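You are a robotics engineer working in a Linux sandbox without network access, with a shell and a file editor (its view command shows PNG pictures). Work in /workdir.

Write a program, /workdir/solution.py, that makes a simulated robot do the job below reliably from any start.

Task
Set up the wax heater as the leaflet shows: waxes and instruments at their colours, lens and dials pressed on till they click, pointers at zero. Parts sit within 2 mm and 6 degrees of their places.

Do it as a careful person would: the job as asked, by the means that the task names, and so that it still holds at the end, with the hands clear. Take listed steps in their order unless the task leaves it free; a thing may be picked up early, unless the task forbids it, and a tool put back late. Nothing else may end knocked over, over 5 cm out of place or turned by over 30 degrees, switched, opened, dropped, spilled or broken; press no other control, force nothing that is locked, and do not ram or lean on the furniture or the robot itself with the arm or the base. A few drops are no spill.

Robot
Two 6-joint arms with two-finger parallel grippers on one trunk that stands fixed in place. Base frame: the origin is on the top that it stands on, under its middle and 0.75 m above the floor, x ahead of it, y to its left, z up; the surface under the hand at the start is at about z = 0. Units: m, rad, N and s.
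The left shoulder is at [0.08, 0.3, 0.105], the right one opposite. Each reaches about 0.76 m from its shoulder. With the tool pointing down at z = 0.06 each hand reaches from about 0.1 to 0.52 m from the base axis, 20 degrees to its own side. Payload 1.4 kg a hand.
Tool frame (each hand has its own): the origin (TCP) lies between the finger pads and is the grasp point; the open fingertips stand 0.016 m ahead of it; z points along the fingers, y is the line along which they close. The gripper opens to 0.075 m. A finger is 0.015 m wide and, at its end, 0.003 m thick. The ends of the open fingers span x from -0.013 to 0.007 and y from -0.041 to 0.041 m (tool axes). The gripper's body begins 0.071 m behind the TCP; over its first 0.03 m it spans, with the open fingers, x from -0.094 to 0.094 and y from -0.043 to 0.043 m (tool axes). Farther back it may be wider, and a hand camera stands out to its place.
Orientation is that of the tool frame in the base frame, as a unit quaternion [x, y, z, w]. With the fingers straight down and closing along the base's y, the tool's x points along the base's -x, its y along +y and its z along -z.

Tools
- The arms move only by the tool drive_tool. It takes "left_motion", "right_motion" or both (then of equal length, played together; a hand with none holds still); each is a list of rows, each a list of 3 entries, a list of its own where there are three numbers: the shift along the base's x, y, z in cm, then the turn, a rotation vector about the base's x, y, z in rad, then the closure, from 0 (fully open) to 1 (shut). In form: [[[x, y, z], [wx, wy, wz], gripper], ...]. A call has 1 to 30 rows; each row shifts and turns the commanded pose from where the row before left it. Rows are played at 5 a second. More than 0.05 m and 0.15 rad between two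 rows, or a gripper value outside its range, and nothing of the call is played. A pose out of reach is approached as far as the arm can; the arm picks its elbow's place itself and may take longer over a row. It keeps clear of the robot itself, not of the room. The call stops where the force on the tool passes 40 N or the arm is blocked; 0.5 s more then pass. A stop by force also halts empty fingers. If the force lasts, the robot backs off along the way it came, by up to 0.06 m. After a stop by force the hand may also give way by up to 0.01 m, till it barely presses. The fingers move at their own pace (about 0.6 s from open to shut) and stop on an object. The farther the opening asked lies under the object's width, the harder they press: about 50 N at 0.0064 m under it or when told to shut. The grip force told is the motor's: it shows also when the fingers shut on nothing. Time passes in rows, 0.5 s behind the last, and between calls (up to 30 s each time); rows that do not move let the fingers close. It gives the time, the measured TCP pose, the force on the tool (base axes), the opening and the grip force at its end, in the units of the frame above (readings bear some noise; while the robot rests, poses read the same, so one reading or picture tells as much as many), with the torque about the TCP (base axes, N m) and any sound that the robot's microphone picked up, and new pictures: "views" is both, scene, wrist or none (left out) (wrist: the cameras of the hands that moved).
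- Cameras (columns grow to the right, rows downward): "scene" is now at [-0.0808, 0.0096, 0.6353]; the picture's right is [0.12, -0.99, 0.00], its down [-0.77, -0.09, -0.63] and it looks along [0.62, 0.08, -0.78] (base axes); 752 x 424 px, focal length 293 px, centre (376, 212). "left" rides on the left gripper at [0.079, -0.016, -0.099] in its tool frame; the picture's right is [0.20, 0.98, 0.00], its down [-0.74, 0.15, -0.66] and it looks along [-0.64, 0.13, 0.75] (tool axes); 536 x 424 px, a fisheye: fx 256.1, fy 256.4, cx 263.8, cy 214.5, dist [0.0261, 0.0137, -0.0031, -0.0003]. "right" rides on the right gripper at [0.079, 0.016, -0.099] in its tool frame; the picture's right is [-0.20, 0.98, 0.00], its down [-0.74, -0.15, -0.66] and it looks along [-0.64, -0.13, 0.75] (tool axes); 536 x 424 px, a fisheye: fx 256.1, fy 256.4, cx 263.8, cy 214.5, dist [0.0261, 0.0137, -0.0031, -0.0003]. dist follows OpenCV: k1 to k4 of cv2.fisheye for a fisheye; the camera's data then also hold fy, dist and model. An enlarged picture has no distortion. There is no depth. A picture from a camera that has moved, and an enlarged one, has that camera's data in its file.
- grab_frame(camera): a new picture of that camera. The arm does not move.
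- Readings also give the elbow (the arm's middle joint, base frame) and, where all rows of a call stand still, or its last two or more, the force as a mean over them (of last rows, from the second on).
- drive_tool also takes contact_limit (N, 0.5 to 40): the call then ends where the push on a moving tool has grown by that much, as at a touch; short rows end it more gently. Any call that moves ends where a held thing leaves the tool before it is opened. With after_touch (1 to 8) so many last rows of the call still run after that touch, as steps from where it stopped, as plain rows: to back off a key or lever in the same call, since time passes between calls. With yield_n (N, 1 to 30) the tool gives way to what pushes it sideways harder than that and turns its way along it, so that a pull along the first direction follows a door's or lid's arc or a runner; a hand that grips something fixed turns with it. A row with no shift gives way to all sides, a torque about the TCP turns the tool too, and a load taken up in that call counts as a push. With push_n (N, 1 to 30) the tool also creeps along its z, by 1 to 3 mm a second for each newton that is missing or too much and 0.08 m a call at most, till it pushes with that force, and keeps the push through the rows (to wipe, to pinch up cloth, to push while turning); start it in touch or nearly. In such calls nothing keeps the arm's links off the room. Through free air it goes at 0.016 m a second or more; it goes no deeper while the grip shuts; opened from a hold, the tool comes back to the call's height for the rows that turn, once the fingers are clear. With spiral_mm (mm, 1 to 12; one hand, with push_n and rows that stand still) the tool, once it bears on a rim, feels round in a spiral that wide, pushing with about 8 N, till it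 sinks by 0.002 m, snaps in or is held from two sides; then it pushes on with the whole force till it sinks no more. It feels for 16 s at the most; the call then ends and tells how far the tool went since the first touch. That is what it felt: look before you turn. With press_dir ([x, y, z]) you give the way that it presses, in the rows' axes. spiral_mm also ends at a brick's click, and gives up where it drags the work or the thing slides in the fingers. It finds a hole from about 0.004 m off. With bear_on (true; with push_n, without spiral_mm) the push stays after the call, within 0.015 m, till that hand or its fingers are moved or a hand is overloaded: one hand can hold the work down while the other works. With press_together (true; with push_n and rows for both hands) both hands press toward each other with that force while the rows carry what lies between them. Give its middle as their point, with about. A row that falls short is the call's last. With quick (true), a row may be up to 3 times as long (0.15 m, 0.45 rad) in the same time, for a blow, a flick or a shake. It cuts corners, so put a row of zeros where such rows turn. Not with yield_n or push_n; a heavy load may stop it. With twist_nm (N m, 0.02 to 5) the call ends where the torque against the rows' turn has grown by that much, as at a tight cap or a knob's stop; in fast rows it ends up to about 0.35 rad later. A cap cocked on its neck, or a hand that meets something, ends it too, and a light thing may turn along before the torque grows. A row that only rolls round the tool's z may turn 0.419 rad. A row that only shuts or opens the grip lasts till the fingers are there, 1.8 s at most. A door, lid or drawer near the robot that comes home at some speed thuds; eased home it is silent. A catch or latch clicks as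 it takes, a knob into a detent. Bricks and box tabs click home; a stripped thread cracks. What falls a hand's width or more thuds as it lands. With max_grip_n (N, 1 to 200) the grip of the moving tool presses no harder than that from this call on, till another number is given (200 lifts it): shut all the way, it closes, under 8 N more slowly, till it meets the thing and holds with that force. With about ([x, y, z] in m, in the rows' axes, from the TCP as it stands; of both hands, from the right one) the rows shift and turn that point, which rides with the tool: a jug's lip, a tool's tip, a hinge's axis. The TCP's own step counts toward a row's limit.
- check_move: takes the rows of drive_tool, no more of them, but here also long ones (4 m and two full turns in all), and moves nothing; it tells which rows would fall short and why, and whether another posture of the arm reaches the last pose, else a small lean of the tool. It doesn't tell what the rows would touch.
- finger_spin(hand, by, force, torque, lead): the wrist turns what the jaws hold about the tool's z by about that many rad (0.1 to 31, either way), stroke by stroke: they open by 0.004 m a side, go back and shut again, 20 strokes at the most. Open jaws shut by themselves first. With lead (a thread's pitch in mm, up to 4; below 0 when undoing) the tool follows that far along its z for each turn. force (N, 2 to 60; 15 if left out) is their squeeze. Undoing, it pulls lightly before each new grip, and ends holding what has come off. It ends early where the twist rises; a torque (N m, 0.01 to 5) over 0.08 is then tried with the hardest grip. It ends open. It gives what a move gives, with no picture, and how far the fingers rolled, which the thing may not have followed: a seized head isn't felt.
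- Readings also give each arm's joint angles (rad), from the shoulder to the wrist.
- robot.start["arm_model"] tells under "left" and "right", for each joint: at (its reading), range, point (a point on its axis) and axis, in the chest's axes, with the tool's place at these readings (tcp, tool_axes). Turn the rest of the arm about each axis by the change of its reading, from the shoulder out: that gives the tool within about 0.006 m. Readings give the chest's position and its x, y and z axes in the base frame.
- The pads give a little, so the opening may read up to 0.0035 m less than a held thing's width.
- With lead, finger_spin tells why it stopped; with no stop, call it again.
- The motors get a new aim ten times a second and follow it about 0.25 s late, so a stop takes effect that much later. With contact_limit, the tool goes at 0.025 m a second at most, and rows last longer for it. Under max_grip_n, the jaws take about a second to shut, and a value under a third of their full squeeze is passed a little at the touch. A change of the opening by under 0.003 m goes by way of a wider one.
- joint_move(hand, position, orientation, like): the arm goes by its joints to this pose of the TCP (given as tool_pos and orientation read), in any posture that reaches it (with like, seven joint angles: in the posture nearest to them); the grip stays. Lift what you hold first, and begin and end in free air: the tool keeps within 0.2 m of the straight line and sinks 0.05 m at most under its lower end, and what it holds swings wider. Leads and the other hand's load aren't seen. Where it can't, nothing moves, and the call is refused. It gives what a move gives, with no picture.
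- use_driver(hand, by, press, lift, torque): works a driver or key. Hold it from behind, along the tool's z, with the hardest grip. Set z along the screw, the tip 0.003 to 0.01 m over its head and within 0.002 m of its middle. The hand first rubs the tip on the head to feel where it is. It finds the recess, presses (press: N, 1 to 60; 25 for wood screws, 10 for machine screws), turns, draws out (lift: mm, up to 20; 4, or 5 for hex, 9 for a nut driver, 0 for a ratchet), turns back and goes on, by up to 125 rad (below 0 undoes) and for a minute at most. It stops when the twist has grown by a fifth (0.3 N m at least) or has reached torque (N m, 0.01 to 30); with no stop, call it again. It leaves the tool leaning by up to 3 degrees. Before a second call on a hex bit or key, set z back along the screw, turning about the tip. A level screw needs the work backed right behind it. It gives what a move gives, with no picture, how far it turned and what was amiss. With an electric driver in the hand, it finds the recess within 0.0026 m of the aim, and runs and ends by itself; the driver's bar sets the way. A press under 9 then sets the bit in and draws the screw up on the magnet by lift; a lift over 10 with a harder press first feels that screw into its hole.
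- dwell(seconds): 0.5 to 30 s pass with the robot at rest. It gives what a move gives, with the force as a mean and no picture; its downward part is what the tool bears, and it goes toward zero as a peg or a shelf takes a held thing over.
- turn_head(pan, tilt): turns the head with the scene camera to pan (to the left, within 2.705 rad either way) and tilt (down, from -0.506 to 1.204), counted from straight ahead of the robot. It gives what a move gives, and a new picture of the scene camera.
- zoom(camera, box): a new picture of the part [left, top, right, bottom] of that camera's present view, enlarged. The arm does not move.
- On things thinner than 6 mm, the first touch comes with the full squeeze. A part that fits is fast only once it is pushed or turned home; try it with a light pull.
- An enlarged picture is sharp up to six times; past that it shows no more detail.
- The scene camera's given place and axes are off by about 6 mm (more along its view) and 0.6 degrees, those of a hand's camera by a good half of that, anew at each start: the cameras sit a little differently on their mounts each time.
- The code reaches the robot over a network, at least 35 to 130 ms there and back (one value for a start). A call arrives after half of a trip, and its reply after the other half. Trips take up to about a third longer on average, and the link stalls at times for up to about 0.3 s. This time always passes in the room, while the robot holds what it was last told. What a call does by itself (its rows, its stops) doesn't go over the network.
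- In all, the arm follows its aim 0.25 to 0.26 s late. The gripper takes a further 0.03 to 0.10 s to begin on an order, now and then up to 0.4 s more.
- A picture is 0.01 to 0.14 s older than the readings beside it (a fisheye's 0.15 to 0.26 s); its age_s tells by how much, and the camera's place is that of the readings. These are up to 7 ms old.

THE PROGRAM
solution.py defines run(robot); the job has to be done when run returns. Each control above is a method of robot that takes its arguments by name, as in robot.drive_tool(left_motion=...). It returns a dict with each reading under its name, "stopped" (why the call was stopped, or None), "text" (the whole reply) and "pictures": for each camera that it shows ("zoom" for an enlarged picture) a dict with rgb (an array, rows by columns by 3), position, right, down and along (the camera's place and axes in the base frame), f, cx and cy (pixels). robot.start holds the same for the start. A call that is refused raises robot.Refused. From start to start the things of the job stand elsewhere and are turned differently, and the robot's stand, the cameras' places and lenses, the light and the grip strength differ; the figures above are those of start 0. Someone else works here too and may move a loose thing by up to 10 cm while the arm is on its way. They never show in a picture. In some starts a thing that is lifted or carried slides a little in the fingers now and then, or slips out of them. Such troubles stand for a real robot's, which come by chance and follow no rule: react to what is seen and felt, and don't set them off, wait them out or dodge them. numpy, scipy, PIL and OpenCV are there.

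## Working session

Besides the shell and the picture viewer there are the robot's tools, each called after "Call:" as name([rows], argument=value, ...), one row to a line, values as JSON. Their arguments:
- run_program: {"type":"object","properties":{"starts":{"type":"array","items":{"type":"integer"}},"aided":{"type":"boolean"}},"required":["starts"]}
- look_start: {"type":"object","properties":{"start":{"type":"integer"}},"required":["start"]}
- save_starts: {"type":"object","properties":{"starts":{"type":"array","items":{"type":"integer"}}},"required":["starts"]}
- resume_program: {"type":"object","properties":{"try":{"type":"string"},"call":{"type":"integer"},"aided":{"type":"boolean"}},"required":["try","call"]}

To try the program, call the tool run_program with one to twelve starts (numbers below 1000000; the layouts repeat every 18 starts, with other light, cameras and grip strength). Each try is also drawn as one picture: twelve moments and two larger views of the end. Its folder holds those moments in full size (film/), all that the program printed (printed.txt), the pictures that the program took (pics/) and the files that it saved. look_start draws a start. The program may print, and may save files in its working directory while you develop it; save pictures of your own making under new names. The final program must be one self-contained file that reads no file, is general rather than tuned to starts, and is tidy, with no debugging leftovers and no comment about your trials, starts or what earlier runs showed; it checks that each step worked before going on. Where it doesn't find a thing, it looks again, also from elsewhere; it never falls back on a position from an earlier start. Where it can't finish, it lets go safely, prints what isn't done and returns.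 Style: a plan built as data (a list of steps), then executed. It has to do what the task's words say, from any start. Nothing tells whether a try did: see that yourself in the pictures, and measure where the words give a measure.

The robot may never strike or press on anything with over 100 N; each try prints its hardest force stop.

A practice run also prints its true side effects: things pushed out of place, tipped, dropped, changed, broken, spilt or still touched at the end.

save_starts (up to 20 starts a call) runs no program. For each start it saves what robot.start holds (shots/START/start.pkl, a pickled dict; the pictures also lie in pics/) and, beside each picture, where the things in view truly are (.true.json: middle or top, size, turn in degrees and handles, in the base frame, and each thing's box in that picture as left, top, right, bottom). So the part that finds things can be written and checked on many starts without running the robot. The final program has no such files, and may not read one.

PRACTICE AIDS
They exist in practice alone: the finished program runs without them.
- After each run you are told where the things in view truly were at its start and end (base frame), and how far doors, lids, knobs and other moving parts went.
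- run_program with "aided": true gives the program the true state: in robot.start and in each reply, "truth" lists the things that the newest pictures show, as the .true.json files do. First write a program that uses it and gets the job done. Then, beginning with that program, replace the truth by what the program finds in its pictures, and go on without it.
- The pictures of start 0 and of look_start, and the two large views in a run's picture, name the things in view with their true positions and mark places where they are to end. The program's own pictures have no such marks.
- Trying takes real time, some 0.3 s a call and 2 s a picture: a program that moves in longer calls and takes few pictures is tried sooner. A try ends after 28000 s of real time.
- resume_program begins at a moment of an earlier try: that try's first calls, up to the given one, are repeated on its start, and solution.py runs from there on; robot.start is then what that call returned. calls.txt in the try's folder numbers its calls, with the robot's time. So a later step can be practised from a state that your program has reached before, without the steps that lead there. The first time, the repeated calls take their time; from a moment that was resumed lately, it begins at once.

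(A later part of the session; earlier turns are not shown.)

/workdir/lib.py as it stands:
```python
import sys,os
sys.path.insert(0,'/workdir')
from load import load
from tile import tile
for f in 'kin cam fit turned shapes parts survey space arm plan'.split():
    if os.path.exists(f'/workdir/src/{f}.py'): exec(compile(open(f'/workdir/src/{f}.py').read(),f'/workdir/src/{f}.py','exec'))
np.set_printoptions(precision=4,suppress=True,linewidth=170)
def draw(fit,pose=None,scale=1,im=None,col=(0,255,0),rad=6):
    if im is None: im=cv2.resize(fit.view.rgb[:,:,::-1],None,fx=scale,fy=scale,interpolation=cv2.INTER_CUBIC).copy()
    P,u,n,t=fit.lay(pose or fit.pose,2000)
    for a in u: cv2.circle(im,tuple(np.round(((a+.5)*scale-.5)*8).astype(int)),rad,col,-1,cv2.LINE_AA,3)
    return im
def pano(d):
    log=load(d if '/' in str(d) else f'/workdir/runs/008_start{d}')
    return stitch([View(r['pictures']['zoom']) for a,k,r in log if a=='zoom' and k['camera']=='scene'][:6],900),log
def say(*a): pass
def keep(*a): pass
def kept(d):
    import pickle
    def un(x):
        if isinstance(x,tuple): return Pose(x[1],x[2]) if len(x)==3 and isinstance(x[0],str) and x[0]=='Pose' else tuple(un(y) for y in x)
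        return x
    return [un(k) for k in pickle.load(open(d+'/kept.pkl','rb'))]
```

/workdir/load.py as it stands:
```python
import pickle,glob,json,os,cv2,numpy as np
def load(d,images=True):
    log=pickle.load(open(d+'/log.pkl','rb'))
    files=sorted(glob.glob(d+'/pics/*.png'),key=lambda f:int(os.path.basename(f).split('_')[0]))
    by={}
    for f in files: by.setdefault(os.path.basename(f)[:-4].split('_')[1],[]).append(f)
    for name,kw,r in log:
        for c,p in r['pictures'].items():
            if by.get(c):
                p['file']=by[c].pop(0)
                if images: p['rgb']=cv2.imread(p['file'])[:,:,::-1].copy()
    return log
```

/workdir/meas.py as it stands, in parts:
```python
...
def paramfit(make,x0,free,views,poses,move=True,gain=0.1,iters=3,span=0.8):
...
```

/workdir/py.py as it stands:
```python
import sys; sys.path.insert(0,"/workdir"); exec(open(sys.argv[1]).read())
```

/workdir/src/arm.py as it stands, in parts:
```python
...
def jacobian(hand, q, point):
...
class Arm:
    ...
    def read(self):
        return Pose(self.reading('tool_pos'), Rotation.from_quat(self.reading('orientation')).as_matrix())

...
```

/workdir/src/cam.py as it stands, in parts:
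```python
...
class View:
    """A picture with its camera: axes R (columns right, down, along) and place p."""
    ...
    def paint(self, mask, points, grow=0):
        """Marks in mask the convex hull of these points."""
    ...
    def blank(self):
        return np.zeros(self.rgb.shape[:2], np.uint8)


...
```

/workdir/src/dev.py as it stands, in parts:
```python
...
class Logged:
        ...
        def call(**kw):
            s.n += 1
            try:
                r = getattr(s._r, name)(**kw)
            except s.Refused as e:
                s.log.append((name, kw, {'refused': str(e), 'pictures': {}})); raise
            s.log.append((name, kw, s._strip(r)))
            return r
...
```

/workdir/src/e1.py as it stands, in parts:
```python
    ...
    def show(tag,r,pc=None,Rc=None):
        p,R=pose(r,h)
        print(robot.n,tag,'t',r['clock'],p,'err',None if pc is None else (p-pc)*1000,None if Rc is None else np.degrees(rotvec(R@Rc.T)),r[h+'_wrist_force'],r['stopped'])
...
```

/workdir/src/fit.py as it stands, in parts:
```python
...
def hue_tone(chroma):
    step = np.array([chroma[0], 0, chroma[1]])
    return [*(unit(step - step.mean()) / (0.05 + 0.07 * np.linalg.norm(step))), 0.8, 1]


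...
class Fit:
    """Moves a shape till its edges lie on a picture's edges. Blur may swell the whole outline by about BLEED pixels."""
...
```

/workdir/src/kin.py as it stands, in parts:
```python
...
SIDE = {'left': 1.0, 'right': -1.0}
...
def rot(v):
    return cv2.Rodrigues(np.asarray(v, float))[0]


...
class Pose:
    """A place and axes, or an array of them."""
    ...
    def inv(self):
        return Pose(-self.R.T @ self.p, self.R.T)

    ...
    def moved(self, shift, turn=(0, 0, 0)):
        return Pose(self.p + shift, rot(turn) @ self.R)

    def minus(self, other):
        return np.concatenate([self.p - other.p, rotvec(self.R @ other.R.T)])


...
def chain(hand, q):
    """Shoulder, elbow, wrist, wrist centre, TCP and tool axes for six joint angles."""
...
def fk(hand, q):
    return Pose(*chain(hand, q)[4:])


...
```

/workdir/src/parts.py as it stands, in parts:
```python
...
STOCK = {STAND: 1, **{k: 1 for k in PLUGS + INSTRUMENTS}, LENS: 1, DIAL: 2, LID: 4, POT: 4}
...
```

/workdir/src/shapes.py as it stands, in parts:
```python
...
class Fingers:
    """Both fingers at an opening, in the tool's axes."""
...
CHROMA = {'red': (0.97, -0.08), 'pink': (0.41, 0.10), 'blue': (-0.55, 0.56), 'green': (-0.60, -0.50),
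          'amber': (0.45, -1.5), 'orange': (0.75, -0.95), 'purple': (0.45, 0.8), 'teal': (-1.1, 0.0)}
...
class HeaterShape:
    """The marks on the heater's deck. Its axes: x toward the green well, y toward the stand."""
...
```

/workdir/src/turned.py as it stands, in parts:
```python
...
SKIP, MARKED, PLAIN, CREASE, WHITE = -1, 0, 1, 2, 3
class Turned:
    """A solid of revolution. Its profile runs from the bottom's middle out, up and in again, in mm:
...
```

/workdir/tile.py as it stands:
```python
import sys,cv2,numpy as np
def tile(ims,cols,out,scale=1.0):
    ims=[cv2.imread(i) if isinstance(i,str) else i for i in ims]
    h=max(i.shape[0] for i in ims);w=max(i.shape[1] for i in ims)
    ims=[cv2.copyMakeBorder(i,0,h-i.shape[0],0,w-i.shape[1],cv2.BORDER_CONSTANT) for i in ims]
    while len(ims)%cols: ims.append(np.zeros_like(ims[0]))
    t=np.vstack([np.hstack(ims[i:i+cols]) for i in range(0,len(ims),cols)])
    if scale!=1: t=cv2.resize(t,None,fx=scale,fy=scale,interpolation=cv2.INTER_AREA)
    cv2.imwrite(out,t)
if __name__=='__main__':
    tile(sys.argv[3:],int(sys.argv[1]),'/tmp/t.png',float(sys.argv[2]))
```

```bash
cd /workdir; sed -n 150,400p runs/011_start2/out.txt | grep -v settle | cut -c1-150; python3 - <<'E'
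import pickle
log=pickle.load(open('/workdir/runs/011_start2/log.pkl','rb'))
for i,(a,k,r) in enumerate(log):
    if 'sound' in r.get('text','') or 'click' in r.get('text','') : print(i,[l for l in r['text'].split('\n') if 'sound' in l or 'click' in l])
E
```

```text
[242]   down 30 [-6.3 -7.4 35.5 -5.2 13.7 -1.1] [1.8, 0.2, 0.8] None
[243]   down 20 [-6.4 -7.7 33.4  0.6 15.1 -1.2] [1.3, -0.2, 5.6] None
[247]   heater 0.72 0.853 [-2.2  1.6 -0.8  2.8  6.2  1.6]
[248]   inspect 0.0996 [ -0.8   7.    3.1 129.8   3.5  -0.2]
[248] STEP blue wax in its pot 357
[248]  move right 2.49 last [ 462.1 -111.2   -0.4] [10, 10]
[251]   locate plug 0.754 [-0.3 -0.6 -3.9  6.8 36.3  0.2] 1
[257]   gripped 25.5 20 [ 4.9  1.3 -3.9  7.8  1.1  2.1]
[259]   hold 0.816 [ -2.4  -0.    5.6 -20.3  17.4   3.9] 25.5
[261]   hold 0.767 [ -0.2  -0.   -0.1   6.2 -32.9  -1. ] 25.5
[262]   heater 0.771 0.657 [-0.3 -1.4 -0.8 -0.6  2.3 -4.4]
[266]   hold 0.773 [-0.  -0.   0.   0.7 -0.1 -0.1] 25.5
[267]   heater 0.749 0.686 [-0.6 -0.4 -1.  -0.2 -2.3  0. ]
[271]   down 30 [-12.5  -8.9  42.8 -24.7  11.4  -3.2] [0.1, 0.0, 3.1] None
[272]   down 20 [-19.2 -17.3  29.6 -49.4  31.8  -1.3] [-1.0, -0.6, 2.0] None
[276]   heater 0.646 0.627 [-1.2  1.7  0.4  3.7  0.9  2.9]
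[277]   inspect 0.122 [ 6.  -2.3  1.  -1.1 -1.9 -0. ]
[277] STEP green wax in its pot 401
[277]  move right 2.25 last [77.9 28.5 -0.1] [1, 0]
[280]   locate plug 0.348 [ -4.4   6.1   2.6 -23.3   2.7  17.5] 0.999
[280] TROUBLE no plug where it was seen
[290] TROUBLE the heater is not in sight
[297] TROUBLE the heater is not in sight
[304] TROUBLE the heater is not in sight
[311] TROUBLE the heater is not in sight
[311] NOT DONE green wax in its pot
[311] STEP lid on the red wax 428
[311]  move right 2.52 last [324.3  56.    6.4] [8, 10]
[314]   locate lid 0.584 [ -1.3   1.5   1.8  -4.7 -12.2  28.1] 1
[319]   gripped 13.7 19.2 [ 0.8  2.  -5.5  9.7 -8.8  2.7]
[321]   hold 0.57 [ -4.7  -0.2  11.9 -37.   35.7   7.9] 13.7
[323]   hold 0.643 [   0.8    0.6   -3.6    4.7 -141.3   -0. ] 13.7
[324]   heater 0.541 0.485 [ 1.  -0.  -1.   3.6  1.2 -3.2]
[328]   hold 0.657 [-0.  -0.2  0.3 19.7 11.5 -1.5] 13.7
[329]   heater 0.533 0.549 [-0.8  0.1 -1.1 -0.6  6.4 -2.2]
[333]   down -1 [ -1.5  -1.2   7.9 -11.4   0.4   3. ] [1.8, 0.7, 0.3] None
[334]   down -4 [ -1.7  -2.3   4.1 -14.    1.3   0.4] [1.1, 0.7, 0.4] None
[338]   heater 0.508 0.588 [-1.6  0.5 -1.2  3.2 15.7  0.6]
[339]   inspect 0.533 [   2.6   -0.8   -1.6 -175.1 -222.9    0.2]
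[339] STEP lid on the pink wax 474
[339]  move right 2.06 last [ 157.9 -126.9    0.5] [0, 0]
[342]   locate lid 0.559 [ -3.2   5.    0.  -19.9  33.7   6.2] 0.998
[345]   locate lid 0.571 [ -0.4  -0.5   0.    1.5   3.6 -14.5] 0.998
[350]   gripped 13.7 20.1 [ 1.9  3.  -3.9 16.7 -8.7 -1.8]
[352]   hold 0.553 [ -3.6  -0.2   2.5  14.3 -65.2   0.9] 13.7
[354]   hold 0.654 [ 0.3 -0.1 -0.3 13.2  9.5  0.8] 13.7
[355]   heater 0.688 0.588 [-0.6 -0.1 -0.9  0.2  0.6 -3.7]
[359]   hold 0.649 [ 0.  -0.  -0.   9.   0.   0.5] 13.7
[360]   heater 0.701 0.578 [-1.1  0.5 -0.8 -0.5  0.2  0.3]
[364]   down -1 [ 0.  -0.5  7.7 -9.4  3.  -0.1] [1.7, 1.0, 0.6] None
[365]   down -4 [ 0.8 -0.4  4.6 -9.5  3.  -2.9] [0.6, 0.2, 1.5] None
[369]   heater 0.694 0.652 [-0.3 -0.1 -0.8 -0.4 -0.4 -2.1]
[370]   inspect 0.576 [   0.6   -4.8    2.8 -221.9    5.3    0.4]
[370] STEP lid on the blue wax 518
[370]  move left 6.37 last [394.6 325.7   0.2] [40, 40]
[374]   locate lid 0.653 [ 11.4  -7.9  -6.5 -15.1  15.7   4.1] 1
[374]  move left 6.62 last [406.  318.   -6.2] [39, 40]
[377]   locate lid 0.687 [  1.1   8.    3.5  40.1 -20.7   2.2] 0.999
[380]   locate lid 0.685 [ 0.3  0.2  0.2  0.7 -0.9  1.4] 1
[385]   gripped 37.2 19.1 [ 0.2 -0.5  0.5 -3.   1.8  1.2]
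[385] TROUBLE the lid is not in the hand
[387]  move left 6.37 last [541.8 229.8   0. ] [40, 40]
[390]   locate lid 0.58 [ 10.6  -9.5  -3.  -11.   16.4   2.1] 1
[390]  move left 6.37 last [552.2 220.6  -2.9] [39, 40]
[393]   locate lid 0.672 [  1.4   3.    2.6  24.3 -18.6   2.7] 1
[396]   gripped 13.7 19.6 [ 0.1  0.7 -1.1 -0.1 -2.5 -0.5]
[398]   hold 0.63 [-1.2 -0.2 -2.7  0.4  3.5 -0.4] 13.7
[400]   hold 0.554 [  5.9  -1.1  -4.1  45.8 810.6 -93.2] 13.7
[401]   heater 0.526 0.539 [ -1.9  -2.1   1.9 -12.6 -12.2  -6.7]
[405]   hold 0.325 [ -5.2  -7.   -4.7   0.3 647.1   0.2] 13.7
[406]   heater 0.0855 0.255 [  1.1  -1.7  -1.8  15.2  37.5 -63.1]
[406] TROUBLE the heater is not where it was
[416] TROUBLE the heater is not in sight
[423] TROUBLE the heater is not in sight
[430] TROUBLE the heater is not in sight
[430] NOT DONE lid on the blue wax
[430] STEP lid on the green wax 604
[437] TROUBLE the heater is not in sight
[444] TROUBLE the heater is not in sight
[451] TROUBLE the heater is not in sight
[458] TROUBLE the heater is not in sight
[465] TROUBLE the heater is not in sight
[465] NOT DONE lid on the green wax
[465] STEP lens on the lamp 627
[465]  move right 3.46 last [ 180.6 -278.5   -0.1] [0, 0]
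[468]   locate lens 0.757 [-4.3 -1.8 -1.9 -9.6 27.1  2.2] 1
[473]   gripped 15.1 20.1 [ 1.5 -0.  -5.4  0.1 -9.7 -0.3]
[475]   hold 0.595 [   0.3    1.2   -2.1   24.1 -618.3    7.9] 15.1
[477]   hold 0.746 [ -0.3  -1.1   3.  -34.4 450.3  -9.2] 15.1
[478]   heater 0.597 0.49 [-2.4  0.8 -0.5  5.   4.7 -0.7]
[482]   hold 0.704 [ -0.2   0.1   0.6 -35.3  51.9  -4.2] 15.1
[483]   heater 0.639 0.525 [-0.9  0.9 -0.6 -0.6 -2.   0.6]
[487]   down 0 [-4.7  7.4 16.8 36.2 33.3 -1.4] [-0.4, 0.8, 2.2] None
[488]   down -12 [-6.9 10.3  9.  51.8 42.9  2.6] [-1.2, 1.2, 6.2] None
[489]   press -20 [-10.7  15.2   6.7  77.4  55.1   8.6] [-0.6, 1.7, 7.0] None
[490]   press -28 [-13.6  19.2   5.3 100.2  71.3  10.2] [-1.4, 3.0, 10.0] None
[494]   heater 0.623 0.534 [ 0.1  1.   0.5  4.8  2.9 -4.4]
[495]   inspect 0.00665 [ -3.4   2.9  -1.1  30.6 -13.1   0. ]
[495] STEP left dial at zero 674
[495]  move right 1.97 last [ 190.9 -330.     0.2] [0, 0]
[498]   locate dial 0.723 [ -7.5  -1.4   4.4  -5.8  11.5 -10.7] 1
[501]   locate dial 0.742 [-0.3  0.   0.4 -0.6 -3.7  3.8] 1
[506]   gripped 23.5 19.5 [  1.5  -0.2  -3.4  -8.5 -13.9  -2.6]
[508]   hold 0.709 [ -0.9   0.6   4.  -12.    0.7   7.2] 23.5
[510]   hold 0.689 [ 0.  -0.   0.   2.7  2.5  4.2] 23.5
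[511]   heater 0.479 0.569 [-0.3  3.3 -0.8  4.5  6.9  1.8]
[511] TROUBLE the heater is not where it was
[513]  move right 1.92 last [ 261.5 -523.7    8.3] [0, 0]
[516]   locate dial 0.65 [-12.   -5.2   2.5 -18.   10.6  20.9] 1
[516]  move right 1.61 last [ 249.6 -528.8   10.6] [1, 0]
[519]   locate dial 0.671 [ 1.2  0.6  0.5  7.8  2.7 40.4] 1
[524]   gripped 23.5 19.5 [ 0.3  0.3 -4.  -5.7 -0.8 -2. ]
[526]   hold 0.716 [  1.9   0.6   4.5 -15.5   8.7  -7.6] 23.5
[529]   hold 0.704 [ 0.  -0.  -0.1  2.6  2.3  4.8] 23.5
[530]   heater 0.493 0.657 [-0.4  4.1 -0.3  3.4  7.1  2.4]
[530] TROUBLE the heater is not where it was
[540] TROUBLE the heater is not in sight
[547] TROUBLE the heater is not in sight
[554] TROUBLE the heater is not in sight
[554] NOT DONE left dial at zero
[554] STEP right dial at zero 755
[561] TROUBLE the heater is not in sight
[568] TROUBLE the heater is not in sight
[575] TROUBLE the heater is not in sight
[582] TROUBLE the heater is not in sight
[589] TROUBLE the heater is not in sight
[589] NOT DONE right dial at zero
[589] STEP stand in its frame 771
[589]  move right 1.42 last [ 187.3 -490.2   -1.4] [9, 10]
[592]   locate stand 0.852 [-13.4  -1.5   1.4 -11.   28.    2.7] 1
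[592]  move right 1.43 last [ 174.  -491.7   -0. ] [9, 10]
[595]   locate stand 0.812 [-0.9 -0.3  0.4  1.7 -0.3 -4. ] 1
[600]   gripped 21.6 20.9 [ 0.   1.1 -4.8 -4.2 -6.4  1.7]
[602]   hold 0.817 [ 0.5  0.3  5.5 -6.6 -2.7 -5.4] 21.6
[603] TROUBLE stopped in row 8 (right hand): the held thing left the tool; the commanded pose is now the measured one
[613] TROUBLE the heater is not in sight
[620] TROUBLE the heater is not in sight
[627] TROUBLE the heater is not in sight
[634] TROUBLE the heater is not in sight
[634] NOT DONE stand in its frame
[634] STEP orange instrument in its ring 816
[634]  move right 0.896 last [ 454.4 -409.5    8. ] [19, 19]
[637]   locate instrument 0.933 [-2.3 -8.1 -3.6 -9.1 -0.1  0.3] 1
[640]   locate instrument 0.939 [-0.4 -1.8 -0.  -0.3 -0.3  0.3] 1
[645]   gripped 8.1 36.1 [-1.  -0.1  0.4 -1.3  3.4 -1.3]
[647]   hold 0.92 [  0.8  -0.1  -0.3  -0.2 -23.7   0.1] 8.1
[649]   hold 0.826 [  0.4  -0.   -0.8   5.3 -12.1  -1.7] 8.1
[650]   heater 0.508 0.475 [ 0.4 -0.1 -1.6  4.7  6.   2.4]
[654]   hold 0.811 [ 0.2  0.  -0.6  2.1 -8.7 -0.6] 8.1
[655]   heater 0.528 0.495 [ 0.9 -0.6 -1.9  5.   2.9 -0.6]
[659]   down 18 [-3.4 -0.1 15.5 -0.4  7.5 -7.8] [0.2, 0.3, 0.6] None
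[660]   down -4 [-2.4  0.  -5.8 -0.2  3.  -7.7] [0.8, 0.7, 0.0] None
[664]   heater 0.487 0.515 [ 1.1 -1.4 -1.6  4.3  4.8 -2.7]
[664] TROUBLE the heater is not where it was
[674] TROUBLE the heater is not in sight
[681] TROUBLE the heater is not in sight
[688] TROUBLE the heater is not in sight
[695] TROUBLE the heater is not in sight
[695] NOT DONE orange instrument in its ring
[695] STEP purple instrument in its ring 882
[695]  move right 1.2 last [ 454.8 -479.9    8. ] [19, 19]
[698]   locate instrument 0.477 [ -6.7  -8.2  -3.   -8.  -26.4  -1.4] 1
[698] TROUBLE no instrument where it was seen
[708] TROUBLE the heater is not in sight
[715] TROUBLE the heater is not in sight
[722] TROUBLE the heater is not in sight
[729] TROUBLE the heater is not in sight
[729] NOT DONE purple instrument in its ring
[729] STEP teal instrument in its ring 912
[729]  move right 0.759 last [ 453.7 -339.1    8. ] [9, 10]
[732]   locate instrument 0.873 [-0.8 -8.3 -3.6 -5.8 -3.7  0.8] 1
[735]   locate instrument 0.867 [-0.1 -0.4 -0.2 -0.2  2.3  0.6] 1
[740]   gripped 8.1 35.5 [-0.1 -1.2  0.5  3.1  1.9 -1.9]
[742]   hold 0.764 [ 0.4 -0.   0.4 -7.5 26.5  1.5] 8.1
[744]   hold 0.702 [-0.5 -0.1  1.  -2.3 10.3  0.5] 8.1
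[745]   heater 0.423 0.627 [-0.5 -1.5 -1.5  0.8  4.3 -0.1]
[745] TROUBLE the heater is not where it was
[755] TROUBLE the heater is not in sight
[762] TROUBLE the heater is not in sight
[769] TROUBLE the heater is not in sight
[776] TROUBLE the heater is not in sight
[776] NOT DONE teal instrument in its ring
[776] cpu 122
```

```bash
cd /workdir
cat > /tmp/a.py <<'E'
from lib import *
import re
K=kept('runs/011_start2')
out=open('runs/011_start2/out.txt').read()
sc={int(m[1]):float(m[2]) for m in re.finditer(r'\[(\d+)\]   heater ([\d.]+)',out)}
from scipy.optimize import least_squares
np.set_printoptions(precision=1)
def grav(hand,q):
    sh,el,wr,ce,tcp,R=chain(hand,q)
    t=np.zeros(6)
    for m,p,n in ((1.0,(sh+el)/2,2),(1.0,(el+wr)/2,3),(0.5,(wr+ce)/2,4),(1.0,(ce+tcp)/2,6)):
        J=jacobian(hand,q,p)[:3]; t[:n]+=(J.T@[0,0,-9.81*m])[:n]
    return t
for hand in SIDE:
    S=[(k[0],)+k[3] for k in K if k[1]=='sighting' and k[2]==hand and sc.get(k[0],0)>0.68]
    seat,si=[k[4] for k in K if k[1]=='sighting' and k[2]==hand][0]
    def res(x,model,raw=False):
        r=[]
        H=Pose(x[12:15]*[1,1,0],rot(Z*x[14]))
        for n,q,eye,info in S:
            qq=q+x[:6]
            if model>=1: qq=qq+grav(hand,q)*x[15:21]
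            cam=fk(hand,qq)@seat.moved(x[6:9],x[9:12])
            m=(H@eye).minus(cam)
            if raw: r.append(np.r_[n,q*100,(cam@eye.inv@np.array([.333,-.142,.046])-H@np.array([.333,-.142,.046]))*1000,m[3:]*1000])
            else: r.append(np.linalg.cholesky(info+np.eye(6)*1e-3).T@m)
        if raw: return np.array(r)
        return np.r_[np.concatenate(r),x[:6]/.05,np.linalg.cholesky(si).T@x[6:12],x[12:15]/[.003,.003,.01],x[15:21]/.01]
    for model in (0,1):
        s=least_squares(res,np.zeros(21),args=(model,))
        print(hand,len(S),model,2*s.cost,s.x*1000)
        if model==1 or hand=='left': print(res(s.x,model,True))
E
python3 py.py /tmp/a.py
```

```text
left 9 0 27.821897713459176 [ 30.9   1.4  -8.8 -41.9  42.6 -10.3  -0.3  -0.5  -0.   -5.6   2.3   1.4   5.6   3.4 -15.1   0.    0.    0.    0.    0.    0. ]
[[ 16.  101.1  -0.3 164.   98.2 157.1  -0.5  -0.1   0.6  -1.2  -3.   -0.    1.6]
 [ 18.   61.2  21.1 143.  110.1 109.1 -72.2   1.4  -0.   -0.9   1.   -8.2   3.7]
 [ 20.  132.   23.4 140.1 110.8 191.9  68.3  -0.3   0.6   0.3   1.6   0.2  -3.6]
 [ 44.   86.9  63.8 106.1 118.5 152.4   0.8   0.1   0.5   0.3  -1.7  -3.2  -0.1]
 [ 48.   87.   63.9 110.7 112.2 152.9   0.9  -0.1   0.2   0.3  -1.7  -2.8   0.5]
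 [ 57.   86.8  63.7 102.6 120.  152.2   0.5   0.5   0.7  -0.   -2.2   0.8  -0.7]
 [ 74.   94.8  60.9 114.6  94.2 156.2   7.7   0.4  -0.3   0.6   3.2   1.8  -1.2]
 [ 78.   94.4  57.2 125.7  83.  154.9   8.1  -1.   -0.7   0.3   1.4  -1.8  -0.1]
 [ 87.   95.1  59.2 115.5  92.8 155.2   8.3  -0.6  -0.3   0.2   2.1   7.3   0.5]]
left 9 1 24.917081665657964 [ 29.  -15.5   1.2 -45.8  42.5 -10.7  -0.2  -0.5  -0.   -5.2   2.    1.4   5.4   4.7 -13.6  -0.    1.2  -0.2   3.6   3.3  -0.1]
[[ 16.  101.1  -0.3 164.   98.2 157.1  -0.5  -0.2   0.8  -0.1  -0.2   1.4   1.8]
 [ 18.   61.2  21.1 143.  110.1 109.1 -72.2   1.1  -0.2  -0.3   1.8  -6.6   3.5]
 [ 20.  132.   23.4 140.1 110.8 191.9  68.3   0.    0.8   0.8   3.3   0.3  -3.3]
 [ 44.   86.9  63.8 106.1 118.5 152.4   0.8   0.2   0.2   0.2  -1.9  -3.5  -0.1]
 [ 48.   87.   63.9 110.7 112.2 152.9   0.9  -0.   -0.    0.2  -2.   -3.3   0.5]
 [ 57.   86.8  63.7 102.6 120.  152.2   0.5   0.6   0.4  -0.2  -2.5   0.4  -0.7]
 [ 74.   94.8  60.9 114.6  94.2 156.2   7.7   0.4  -0.2   0.2   2.    0.8  -1.1]
 [ 78.   94.4  57.2 125.7  83.  154.9   8.1  -1.   -0.5  -0.    0.1  -2.8  -0. ]
 [ 87.   95.1  59.2 115.5  92.8 155.2   8.3  -0.6  -0.1  -0.2   0.8   6.4   0.5]]
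right 17 0 23.339827382707124 [-12.6  -0.5   5.6  27.6  20.3  90.3   0.1  -0.4   0.2  -4.8  -2.8   0.4  -2.8   0.4  -8.5   0.    0.    0.    0.    0.    0. ]
right 17 1 22.9886436027957 [-12.8  -3.2  12.   27.   19.9  90.3   0.1  -0.4   0.2  -4.5  -2.6   0.8  -3.    0.4  -9.2   0.    0.2  -0.9   1.9   3.2   1. ]
[[ 23.   52.6 -31.7 184.4 134.3 156.8   0.3  -0.8   0.9  -0.7   0.1  -0.7  -3.1]
 [ 25.   85.  -31.6 184.7 132.3 179.4  64.1   0.7   1.1   0.8  -1.5   4.4   0.5]
 [ 27.   26.  -32.2 186.  131.2 133.  -77.8  -0.3  -0.8  -0.4   2.1  -3.9  -0.6]
 [105.   49.1 -12.2 193.3  94.5 151.3 -27.6  -0.3   0.2  -0.2  -1.4  -2.1  -0.6]
 [110.   47.   -7.  197.   89.1 149.6 -29.1  -0.   -0.2  -0.1  -2.6   2.9  -0.3]
 [119.   53.8 -15.  188.1 101.2 156.  -22.4   0.4   0.1   0.2  -1.7   4.3  -1.2]
 [136.   10.5 -40.1 224.9  76.6 108.2 -80.2   0.2  -1.4  -0.4   2.6  -2.9   2.3]
 [141.   10.8 -36.4 228.1  71.1 110.  -80.6  -0.6  -0.3  -0.5   2.5  -3.9  -1.7]
 [150.   17.9 -46.4 221.7  81.8 117.5 -75.   -0.2   0.   -0.1   3.1   5.5  -1.3]
 [233.   48.6  15.  164.5 132.5 153.7 180.4  -0.1   0.1  -0.1  -1.   -2.7   1.9]
 [238.   47.5  17.  169.4 126.8 153.5 180.1  -0.4   0.7   0.3  -0.1  -3.3  -1.2]
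 [247.   50.2  13.3 156.1 147.3 151.3 182.1  -0.7   0.9   0.4  -0.6  -3.6  -2.2]
 [262.   50.4   5.8 172.5 115.7 159.6  -1.8   0.4  -1.1   0.   -0.2  -1.9   3.6]
 [267.   48.1   9.5 175.3 113.  157.1  -3.2  -0.1  -0.2  -0.1  -0.2   2.5  -0.5]
 [355.   44.1  12.7 165.8 130.3 148.2 175.2   0.2   0.   -0.   -0.9  -1.2   3.5]
 [360.   45.1  12.3 178.1 117.3 150.4 177.5  -0.3   0.6   0.1  -0.3  -0.7  -0.3]
 [369.   44.3  10.8 160.8 136.4 148.  176.7   0.3   0.   -0.   -0.1  -0.2   2. ]]
```

```bash
cd /workdir; cat lab.py; ls runs/011_start2/pics | head -5; ls runs/011_start2/pics | wc -l; cat load.py; python3 -c "
import json;print(json.load(open('shots/2/pics/000_scene.true.json')))" | cut -c1-900
```

```text
import sys,cv2,glob,numpy as np
sys.path.insert(0,'/workdir')
from tile import tile
ims=[]
for n in sys.argv[3:]:
    f=glob.glob('%03d_*.png'%int(n))[0] if n.isdigit() else n
    im=cv2.imread(f)
    if im.shape[1]==752 and 'zoom' in f and len(sys.argv)>3 and sys.argv[2].endswith('c'): im=cv2.resize(im[:,164:588],(536,536))
    cv2.putText(im,n[-18:],(5,30),0,1,(0,0,255),2); ims.append(im)
tile(ims,int(sys.argv[1]),'/tmp/t.png',float(sys.argv[2].rstrip('c')))
000_left.json
000_left.png
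000_right.json
000_right.png
000_scene.json
852
import pickle,glob,json,os,cv2,numpy as np
def load(d,images=True):
    log=pickle.load(open(d+'/log.pkl','rb'))
    files=sorted(glob.glob(d+'/pics/*.png'),key=lambda f:int(os.path.basename(f).split('_')[0]))
    by={}
    for f in files: by.setdefault(os.path.basename(f)[:-4].split('_')[1],[]).append(f)
    for name,kw,r in log:
        for c,p in r['pictures'].items():
            if by.get(c):
                p['file']=by[c].pop(0)
                if images: p['rgb']=cv2.imread(p['file'])[:,:,::-1].copy()
    return log
{'time_s': 0.0, 'things': [{'name': 'wax heater', 'centre': [0.333, -0.142, 0.028], 'size': [0.22, 0.144, 0.055], 'yaw': -96.0, 'tilt': 0, 'foot_top_z': [0.0, 0.055], 'box': [309, 165, 403, 233]}, {'name': 'steel wax pot', 'centre': [0.349, 0.133, 0.027], 'size': [0.036, 0.036, 0.038], 'yaw': -100.0, 'tilt': 0, 'foot_top_z': [0.008, 0.046], 'box': [238, 215, 259, 235]}, {'name': 'red wax plug', 'centre': [0.165, 0.291, 0.013], 'size': [0.027, 0.027, 0.026], 'yaw': -168.0, 'tilt': 0, 'foot_top_z': [0.0, 0.026], 'box': [177, 317, 197, 333]}, {'name': 'clear pot lid', 'centre': [0.158, -0.127, 0.012], 'size': [0.039, 0.039, 0.023], 'yaw': -59.0, 'tilt': 0, 'foot_top_z': [0.0, 0.023], 'box': [367, 251, 383, 267]}, {'name': 'steel wax pot', 'centre': [0.152, 0.185, 0.019], 'size': [0.036, 0.036, 0.038], 'yaw': 106.0, 'tilt': 0, 'foot_top_z': [0.0, 0.038], 'box': [226, 299, 251, 321]}, {'name'
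```

```bash
cd /workdir; cat > show.py <<'E'
# usage: py.py show.py DIR COLS SCALE call... : zoom pictures of these calls with the kept fit drawn (suffix r = raw)
from lib import *
d=sys.argv[1] if '/' in sys.argv[1] else 'runs/'+sys.argv[1]
log=load(d,False); K=kept(d); ims=[]
for a in sys.argv[4:]:
    n=int(a.rstrip('r')); pic=dict(list(log[n][2]['pictures'].values())[0]); pic['rgb']=cv2.imread(pic['file'])[:,:,::-1].copy()
    v=View(pic); im=v.rgb[:,:,::-1].copy()
    for k in K:
        if k[0]==n and k[1] in('locate','hold','inspect','fit') and not a.endswith('r'):
            kind=list(STOCK)[k[3]] if k[3]>=0 else None; v.p,v.R=k[5].p,k[5].R
            pose={'locate':lambda:k[4],'fit':lambda:k[4],'hold':lambda:k[6]@k[4],'inspect':lambda:k[6]}[k[1]]()
            im=draw(Fit(v,HeaterShape() if kind is None else kind.whole if k[1]=='hold' else kind.shape),pose,1,im)
    if im.shape[1]!=536 or im.shape[0]!=536: im=cv2.resize(im,(536,536*im.shape[0]//im.shape[1])); im=np.pad(im,((0,536-im.shape[0]),(0,0),(0,0)))
    cv2.putText(im,a,(5,30),0,1,(0,0,255),2); ims.append(im)
tile(ims,int(sys.argv[2]),'/tmp/t.png',float(sys.argv[3]))
E
cat py.py; python3 py.py show.py 011_start2 4 0.75 44 167 511 650 314 321 323 400 468 475 477 482
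```

```text
import sys; sys.path.insert(0,"/workdir"); exec(open(sys.argv[1]).read())Traceback (most recent call last):
  File "/workdir/py.py", line 1, in <module>
    import sys; sys.path.insert(0,"/workdir"); exec(open(sys.argv[1]).read())
                                               ~~~~^^^^^^^^^^^^^^^^^^^^^^^^^^
  File "<string>", line 4, in <module>
  File "/workdir/load.py", line 3, in load
    log=pickle.load(open(d+'/log.pkl','rb'))
                    ~~~~^^^^^^^^^^^^^^^^^^^
FileNotFoundError: [Errno 2] No such file or directory: 'runs/show.py/log.pkl'
```

View /tmp/t.png

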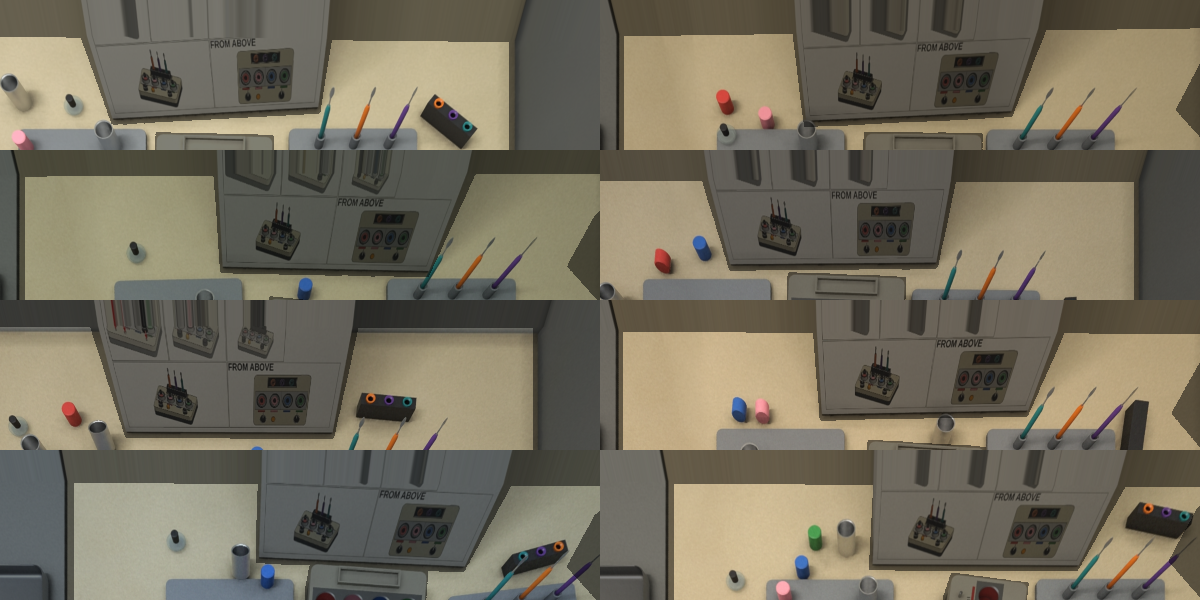

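```bash
cd /workdir; python3 show.py 011_start2 4 0.75 44 167 511 650 314 321 323 400 468 475 477 482
```

```text
(no output)
```

View /tmp/t.png

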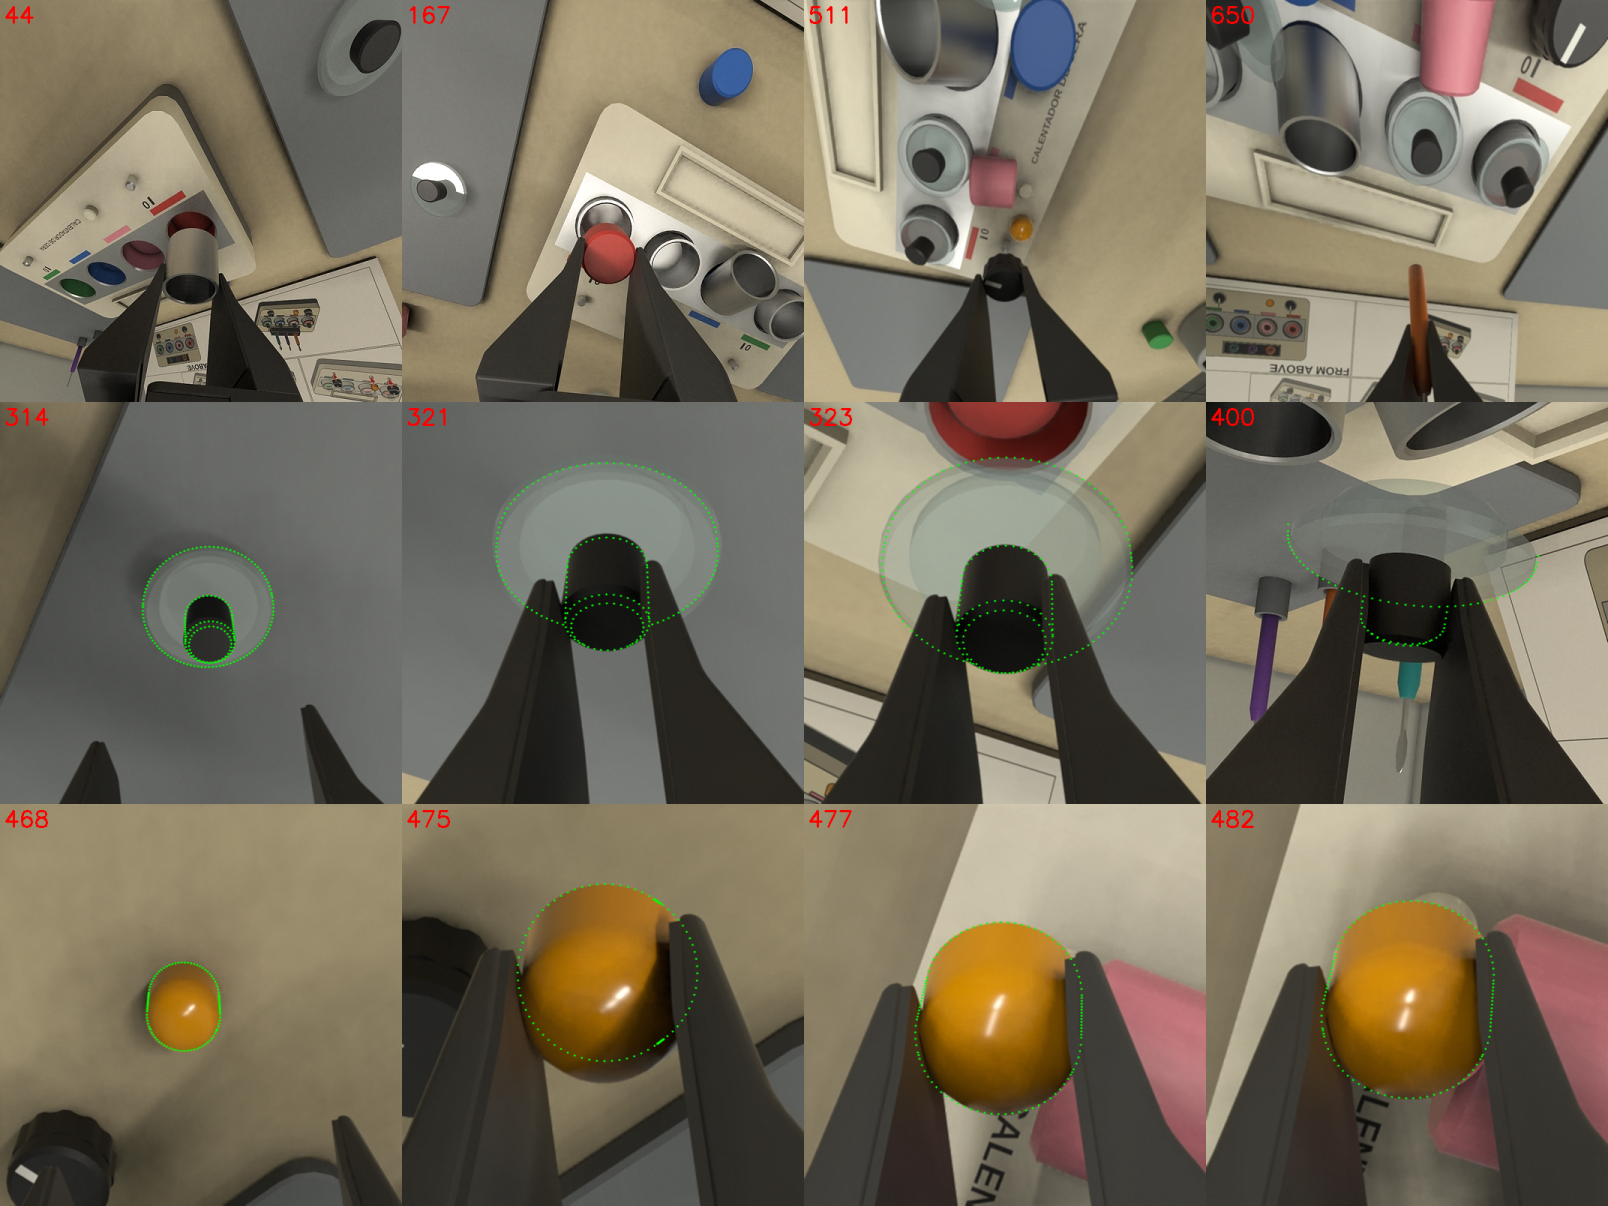

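```bash
cd /workdir; python3 show.py 011_start2 3 1 398r 400r 323r 477r 508 510r; cat meas.py
```

```text
# dev: fit profile parameters + poses on several pictures
from lib import *
from scipy.optimize import minimize
def getpics(run):
    log=load(run); return {int(p['file'].split('/')[-1][:3]):p for n,k,r in log for c,p in r['pictures'].items() if c=='zoom'}
def energy(F,pose):
    P,u,n,t=F.lay(pose,2000); s,g=F.strength(u,n,t,0,1); return np.tanh(g[:,0]*0.5).mean()
def paramfit(make,x0,free,views,poses,move=True,gain=0.1,iters=3,span=0.8):
    x=np.array(x0,float); Fs=[Fit(v,make(x)) for v in views]; poses=list(poses)
    for it in range(iters):
        if move:
            for i,F in enumerate(Fs): poses[i]=F.run(poses[i],spread(0.01,0.2),6).pose
        for k in free:
            g=x[k]+np.linspace(-span,span,17)/(1+it); g=g[g>0.25] if x0[k]>0 else g; e=[]
            for val in g:
                y=x.copy(); y[k]=val; sh=make(y); [setattr(F,'shape',sh) for F in Fs]; e.append(np.mean([energy(F,p) for F,p in zip(Fs,poses)]))
            x[k]=g[np.argmax(e)]; sh=make(x); [setattr(F,'shape',sh) for F in Fs]
    return x,Fs,poses
```

View /tmp/t.png

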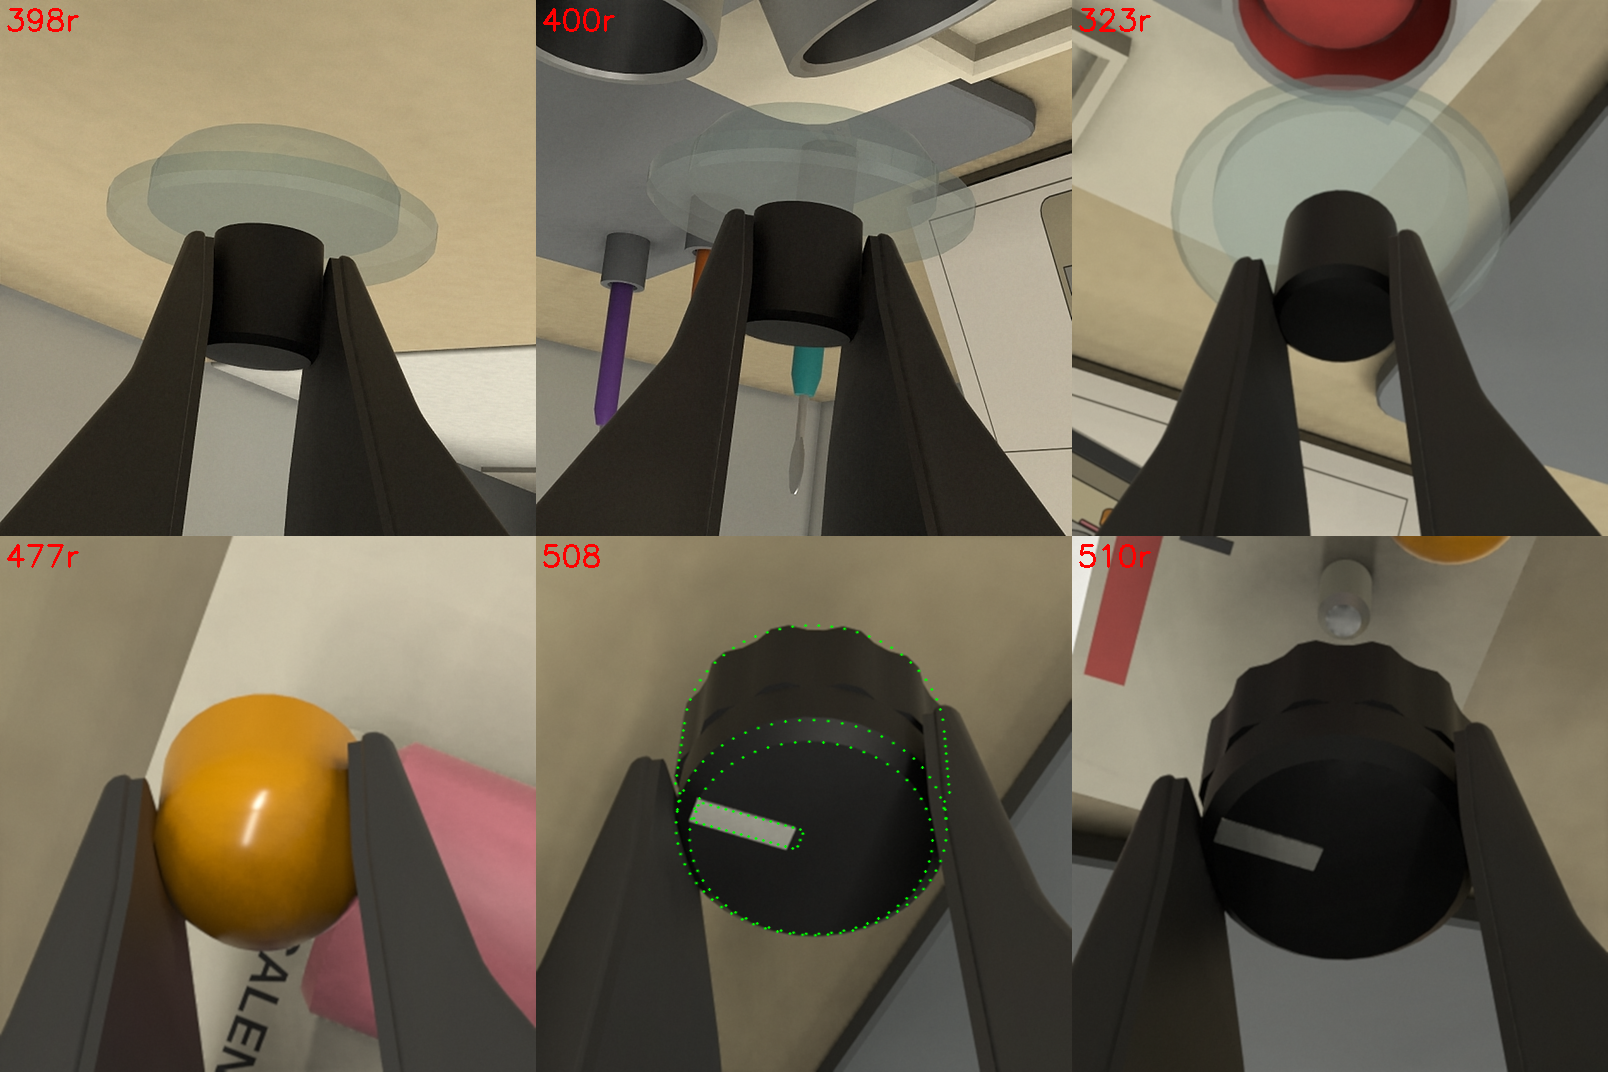

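```bash
cd /workdir; cat > /tmp/a.py <<'E'
from meas import *
d='runs/011_start2'; log=load(d,False); K=kept(d)
def get(n):
    pic=dict(list(log[n][2]['pictures'].values())[0]); pic['rgb']=cv2.imread(pic['file'])[:,:,::-1].copy(); v=View(pic)
    k=[k for k in K if k[0]==n and k[1] in('locate','hold')][0]; v.p,v.R=k[5].p,k[5].R
    v.mask=v.blank()
    if k[1]=='hold':
        for f in Fingers(log[n-1][2]['%s_grip_width'%k[2]] if 'right_grip_width' in log[n-1][2] else .014).both: v.paint(v.mask,k[6]@f.rings.reshape(-1,3),6)
    return v,(k[4] if k[1]=='locate' else k[6]@k[4])
import pickle
def lid(x):
    rs,zs,rb,z0,z1,zk,ck,rk=x
    return Turned([(0,0,SKIP,0),(rb,0,PLAIN,0),(rs,zs,PLAIN,0),(rs,z0,SKIP,0),(19.5,z0,PLAIN,0),(19.5,z1,PLAIN,0),(rk,zk,MARKED,3),(rk,23-ck,MARKED,1),(rk-ck,23,MARKED,1),(0,23,SKIP,0)],step=.0006)
vs,ps=zip(*[get(n) for n in (398,321,323,352,354,314,342,377,393)])
x,Fs,ps=paramfit(lid,[15.5,2.5,13.5,5,7.3,8.3,1,7],range(8),vs,ps,iters=4,span=1.0); print(x,[round(F.score,2) for F in Fs])
ims=[draw(F,p) for F,p in zip(Fs,ps)][:3]
def lens(x):
    r,h,top,rb=x
    return Turned([(0,0,MARKED,0),(rb,0,MARKED,0)]+[(r*np.cos(a),h+(top-h)*np.sin(a),MARKED,0) for a in np.linspace(0,np.pi/2,9)],hue_tone(CHROMA['amber']),.0004)
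vs,ps=zip(*[get(n) for n in (477,482,468)])
x,Fs,ps=paramfit(lens,[8,8,14,8],[1,2,3],vs,ps,iters=4,span=1.2); print(x,[round(F.score,2) for F in Fs],[p.up for p in ps])
ims+=[draw(F,p) for F,p in zip(Fs,ps)]
tile(ims,3,'/tmp/t.png',1)
E
python3 py.py /tmp/a.py
```

```text
[16.2812  1.6667 14.75    5.0729  7.1021  9.0083  1.      7.0625] [0.61, 0.57, 0.63, 0.53, 0.63, 0.58, 0.57, 0.63, 0.61]
[ 8.    8.7  13.35  8.  ] [0.74, 0.59, 0.75] [array([ 0.1649, -0.5098,  0.8444]), array([ 0.0895, -0.2253,  0.9702]), array([ 0.0994, -0.0559,  0.9935])]
```

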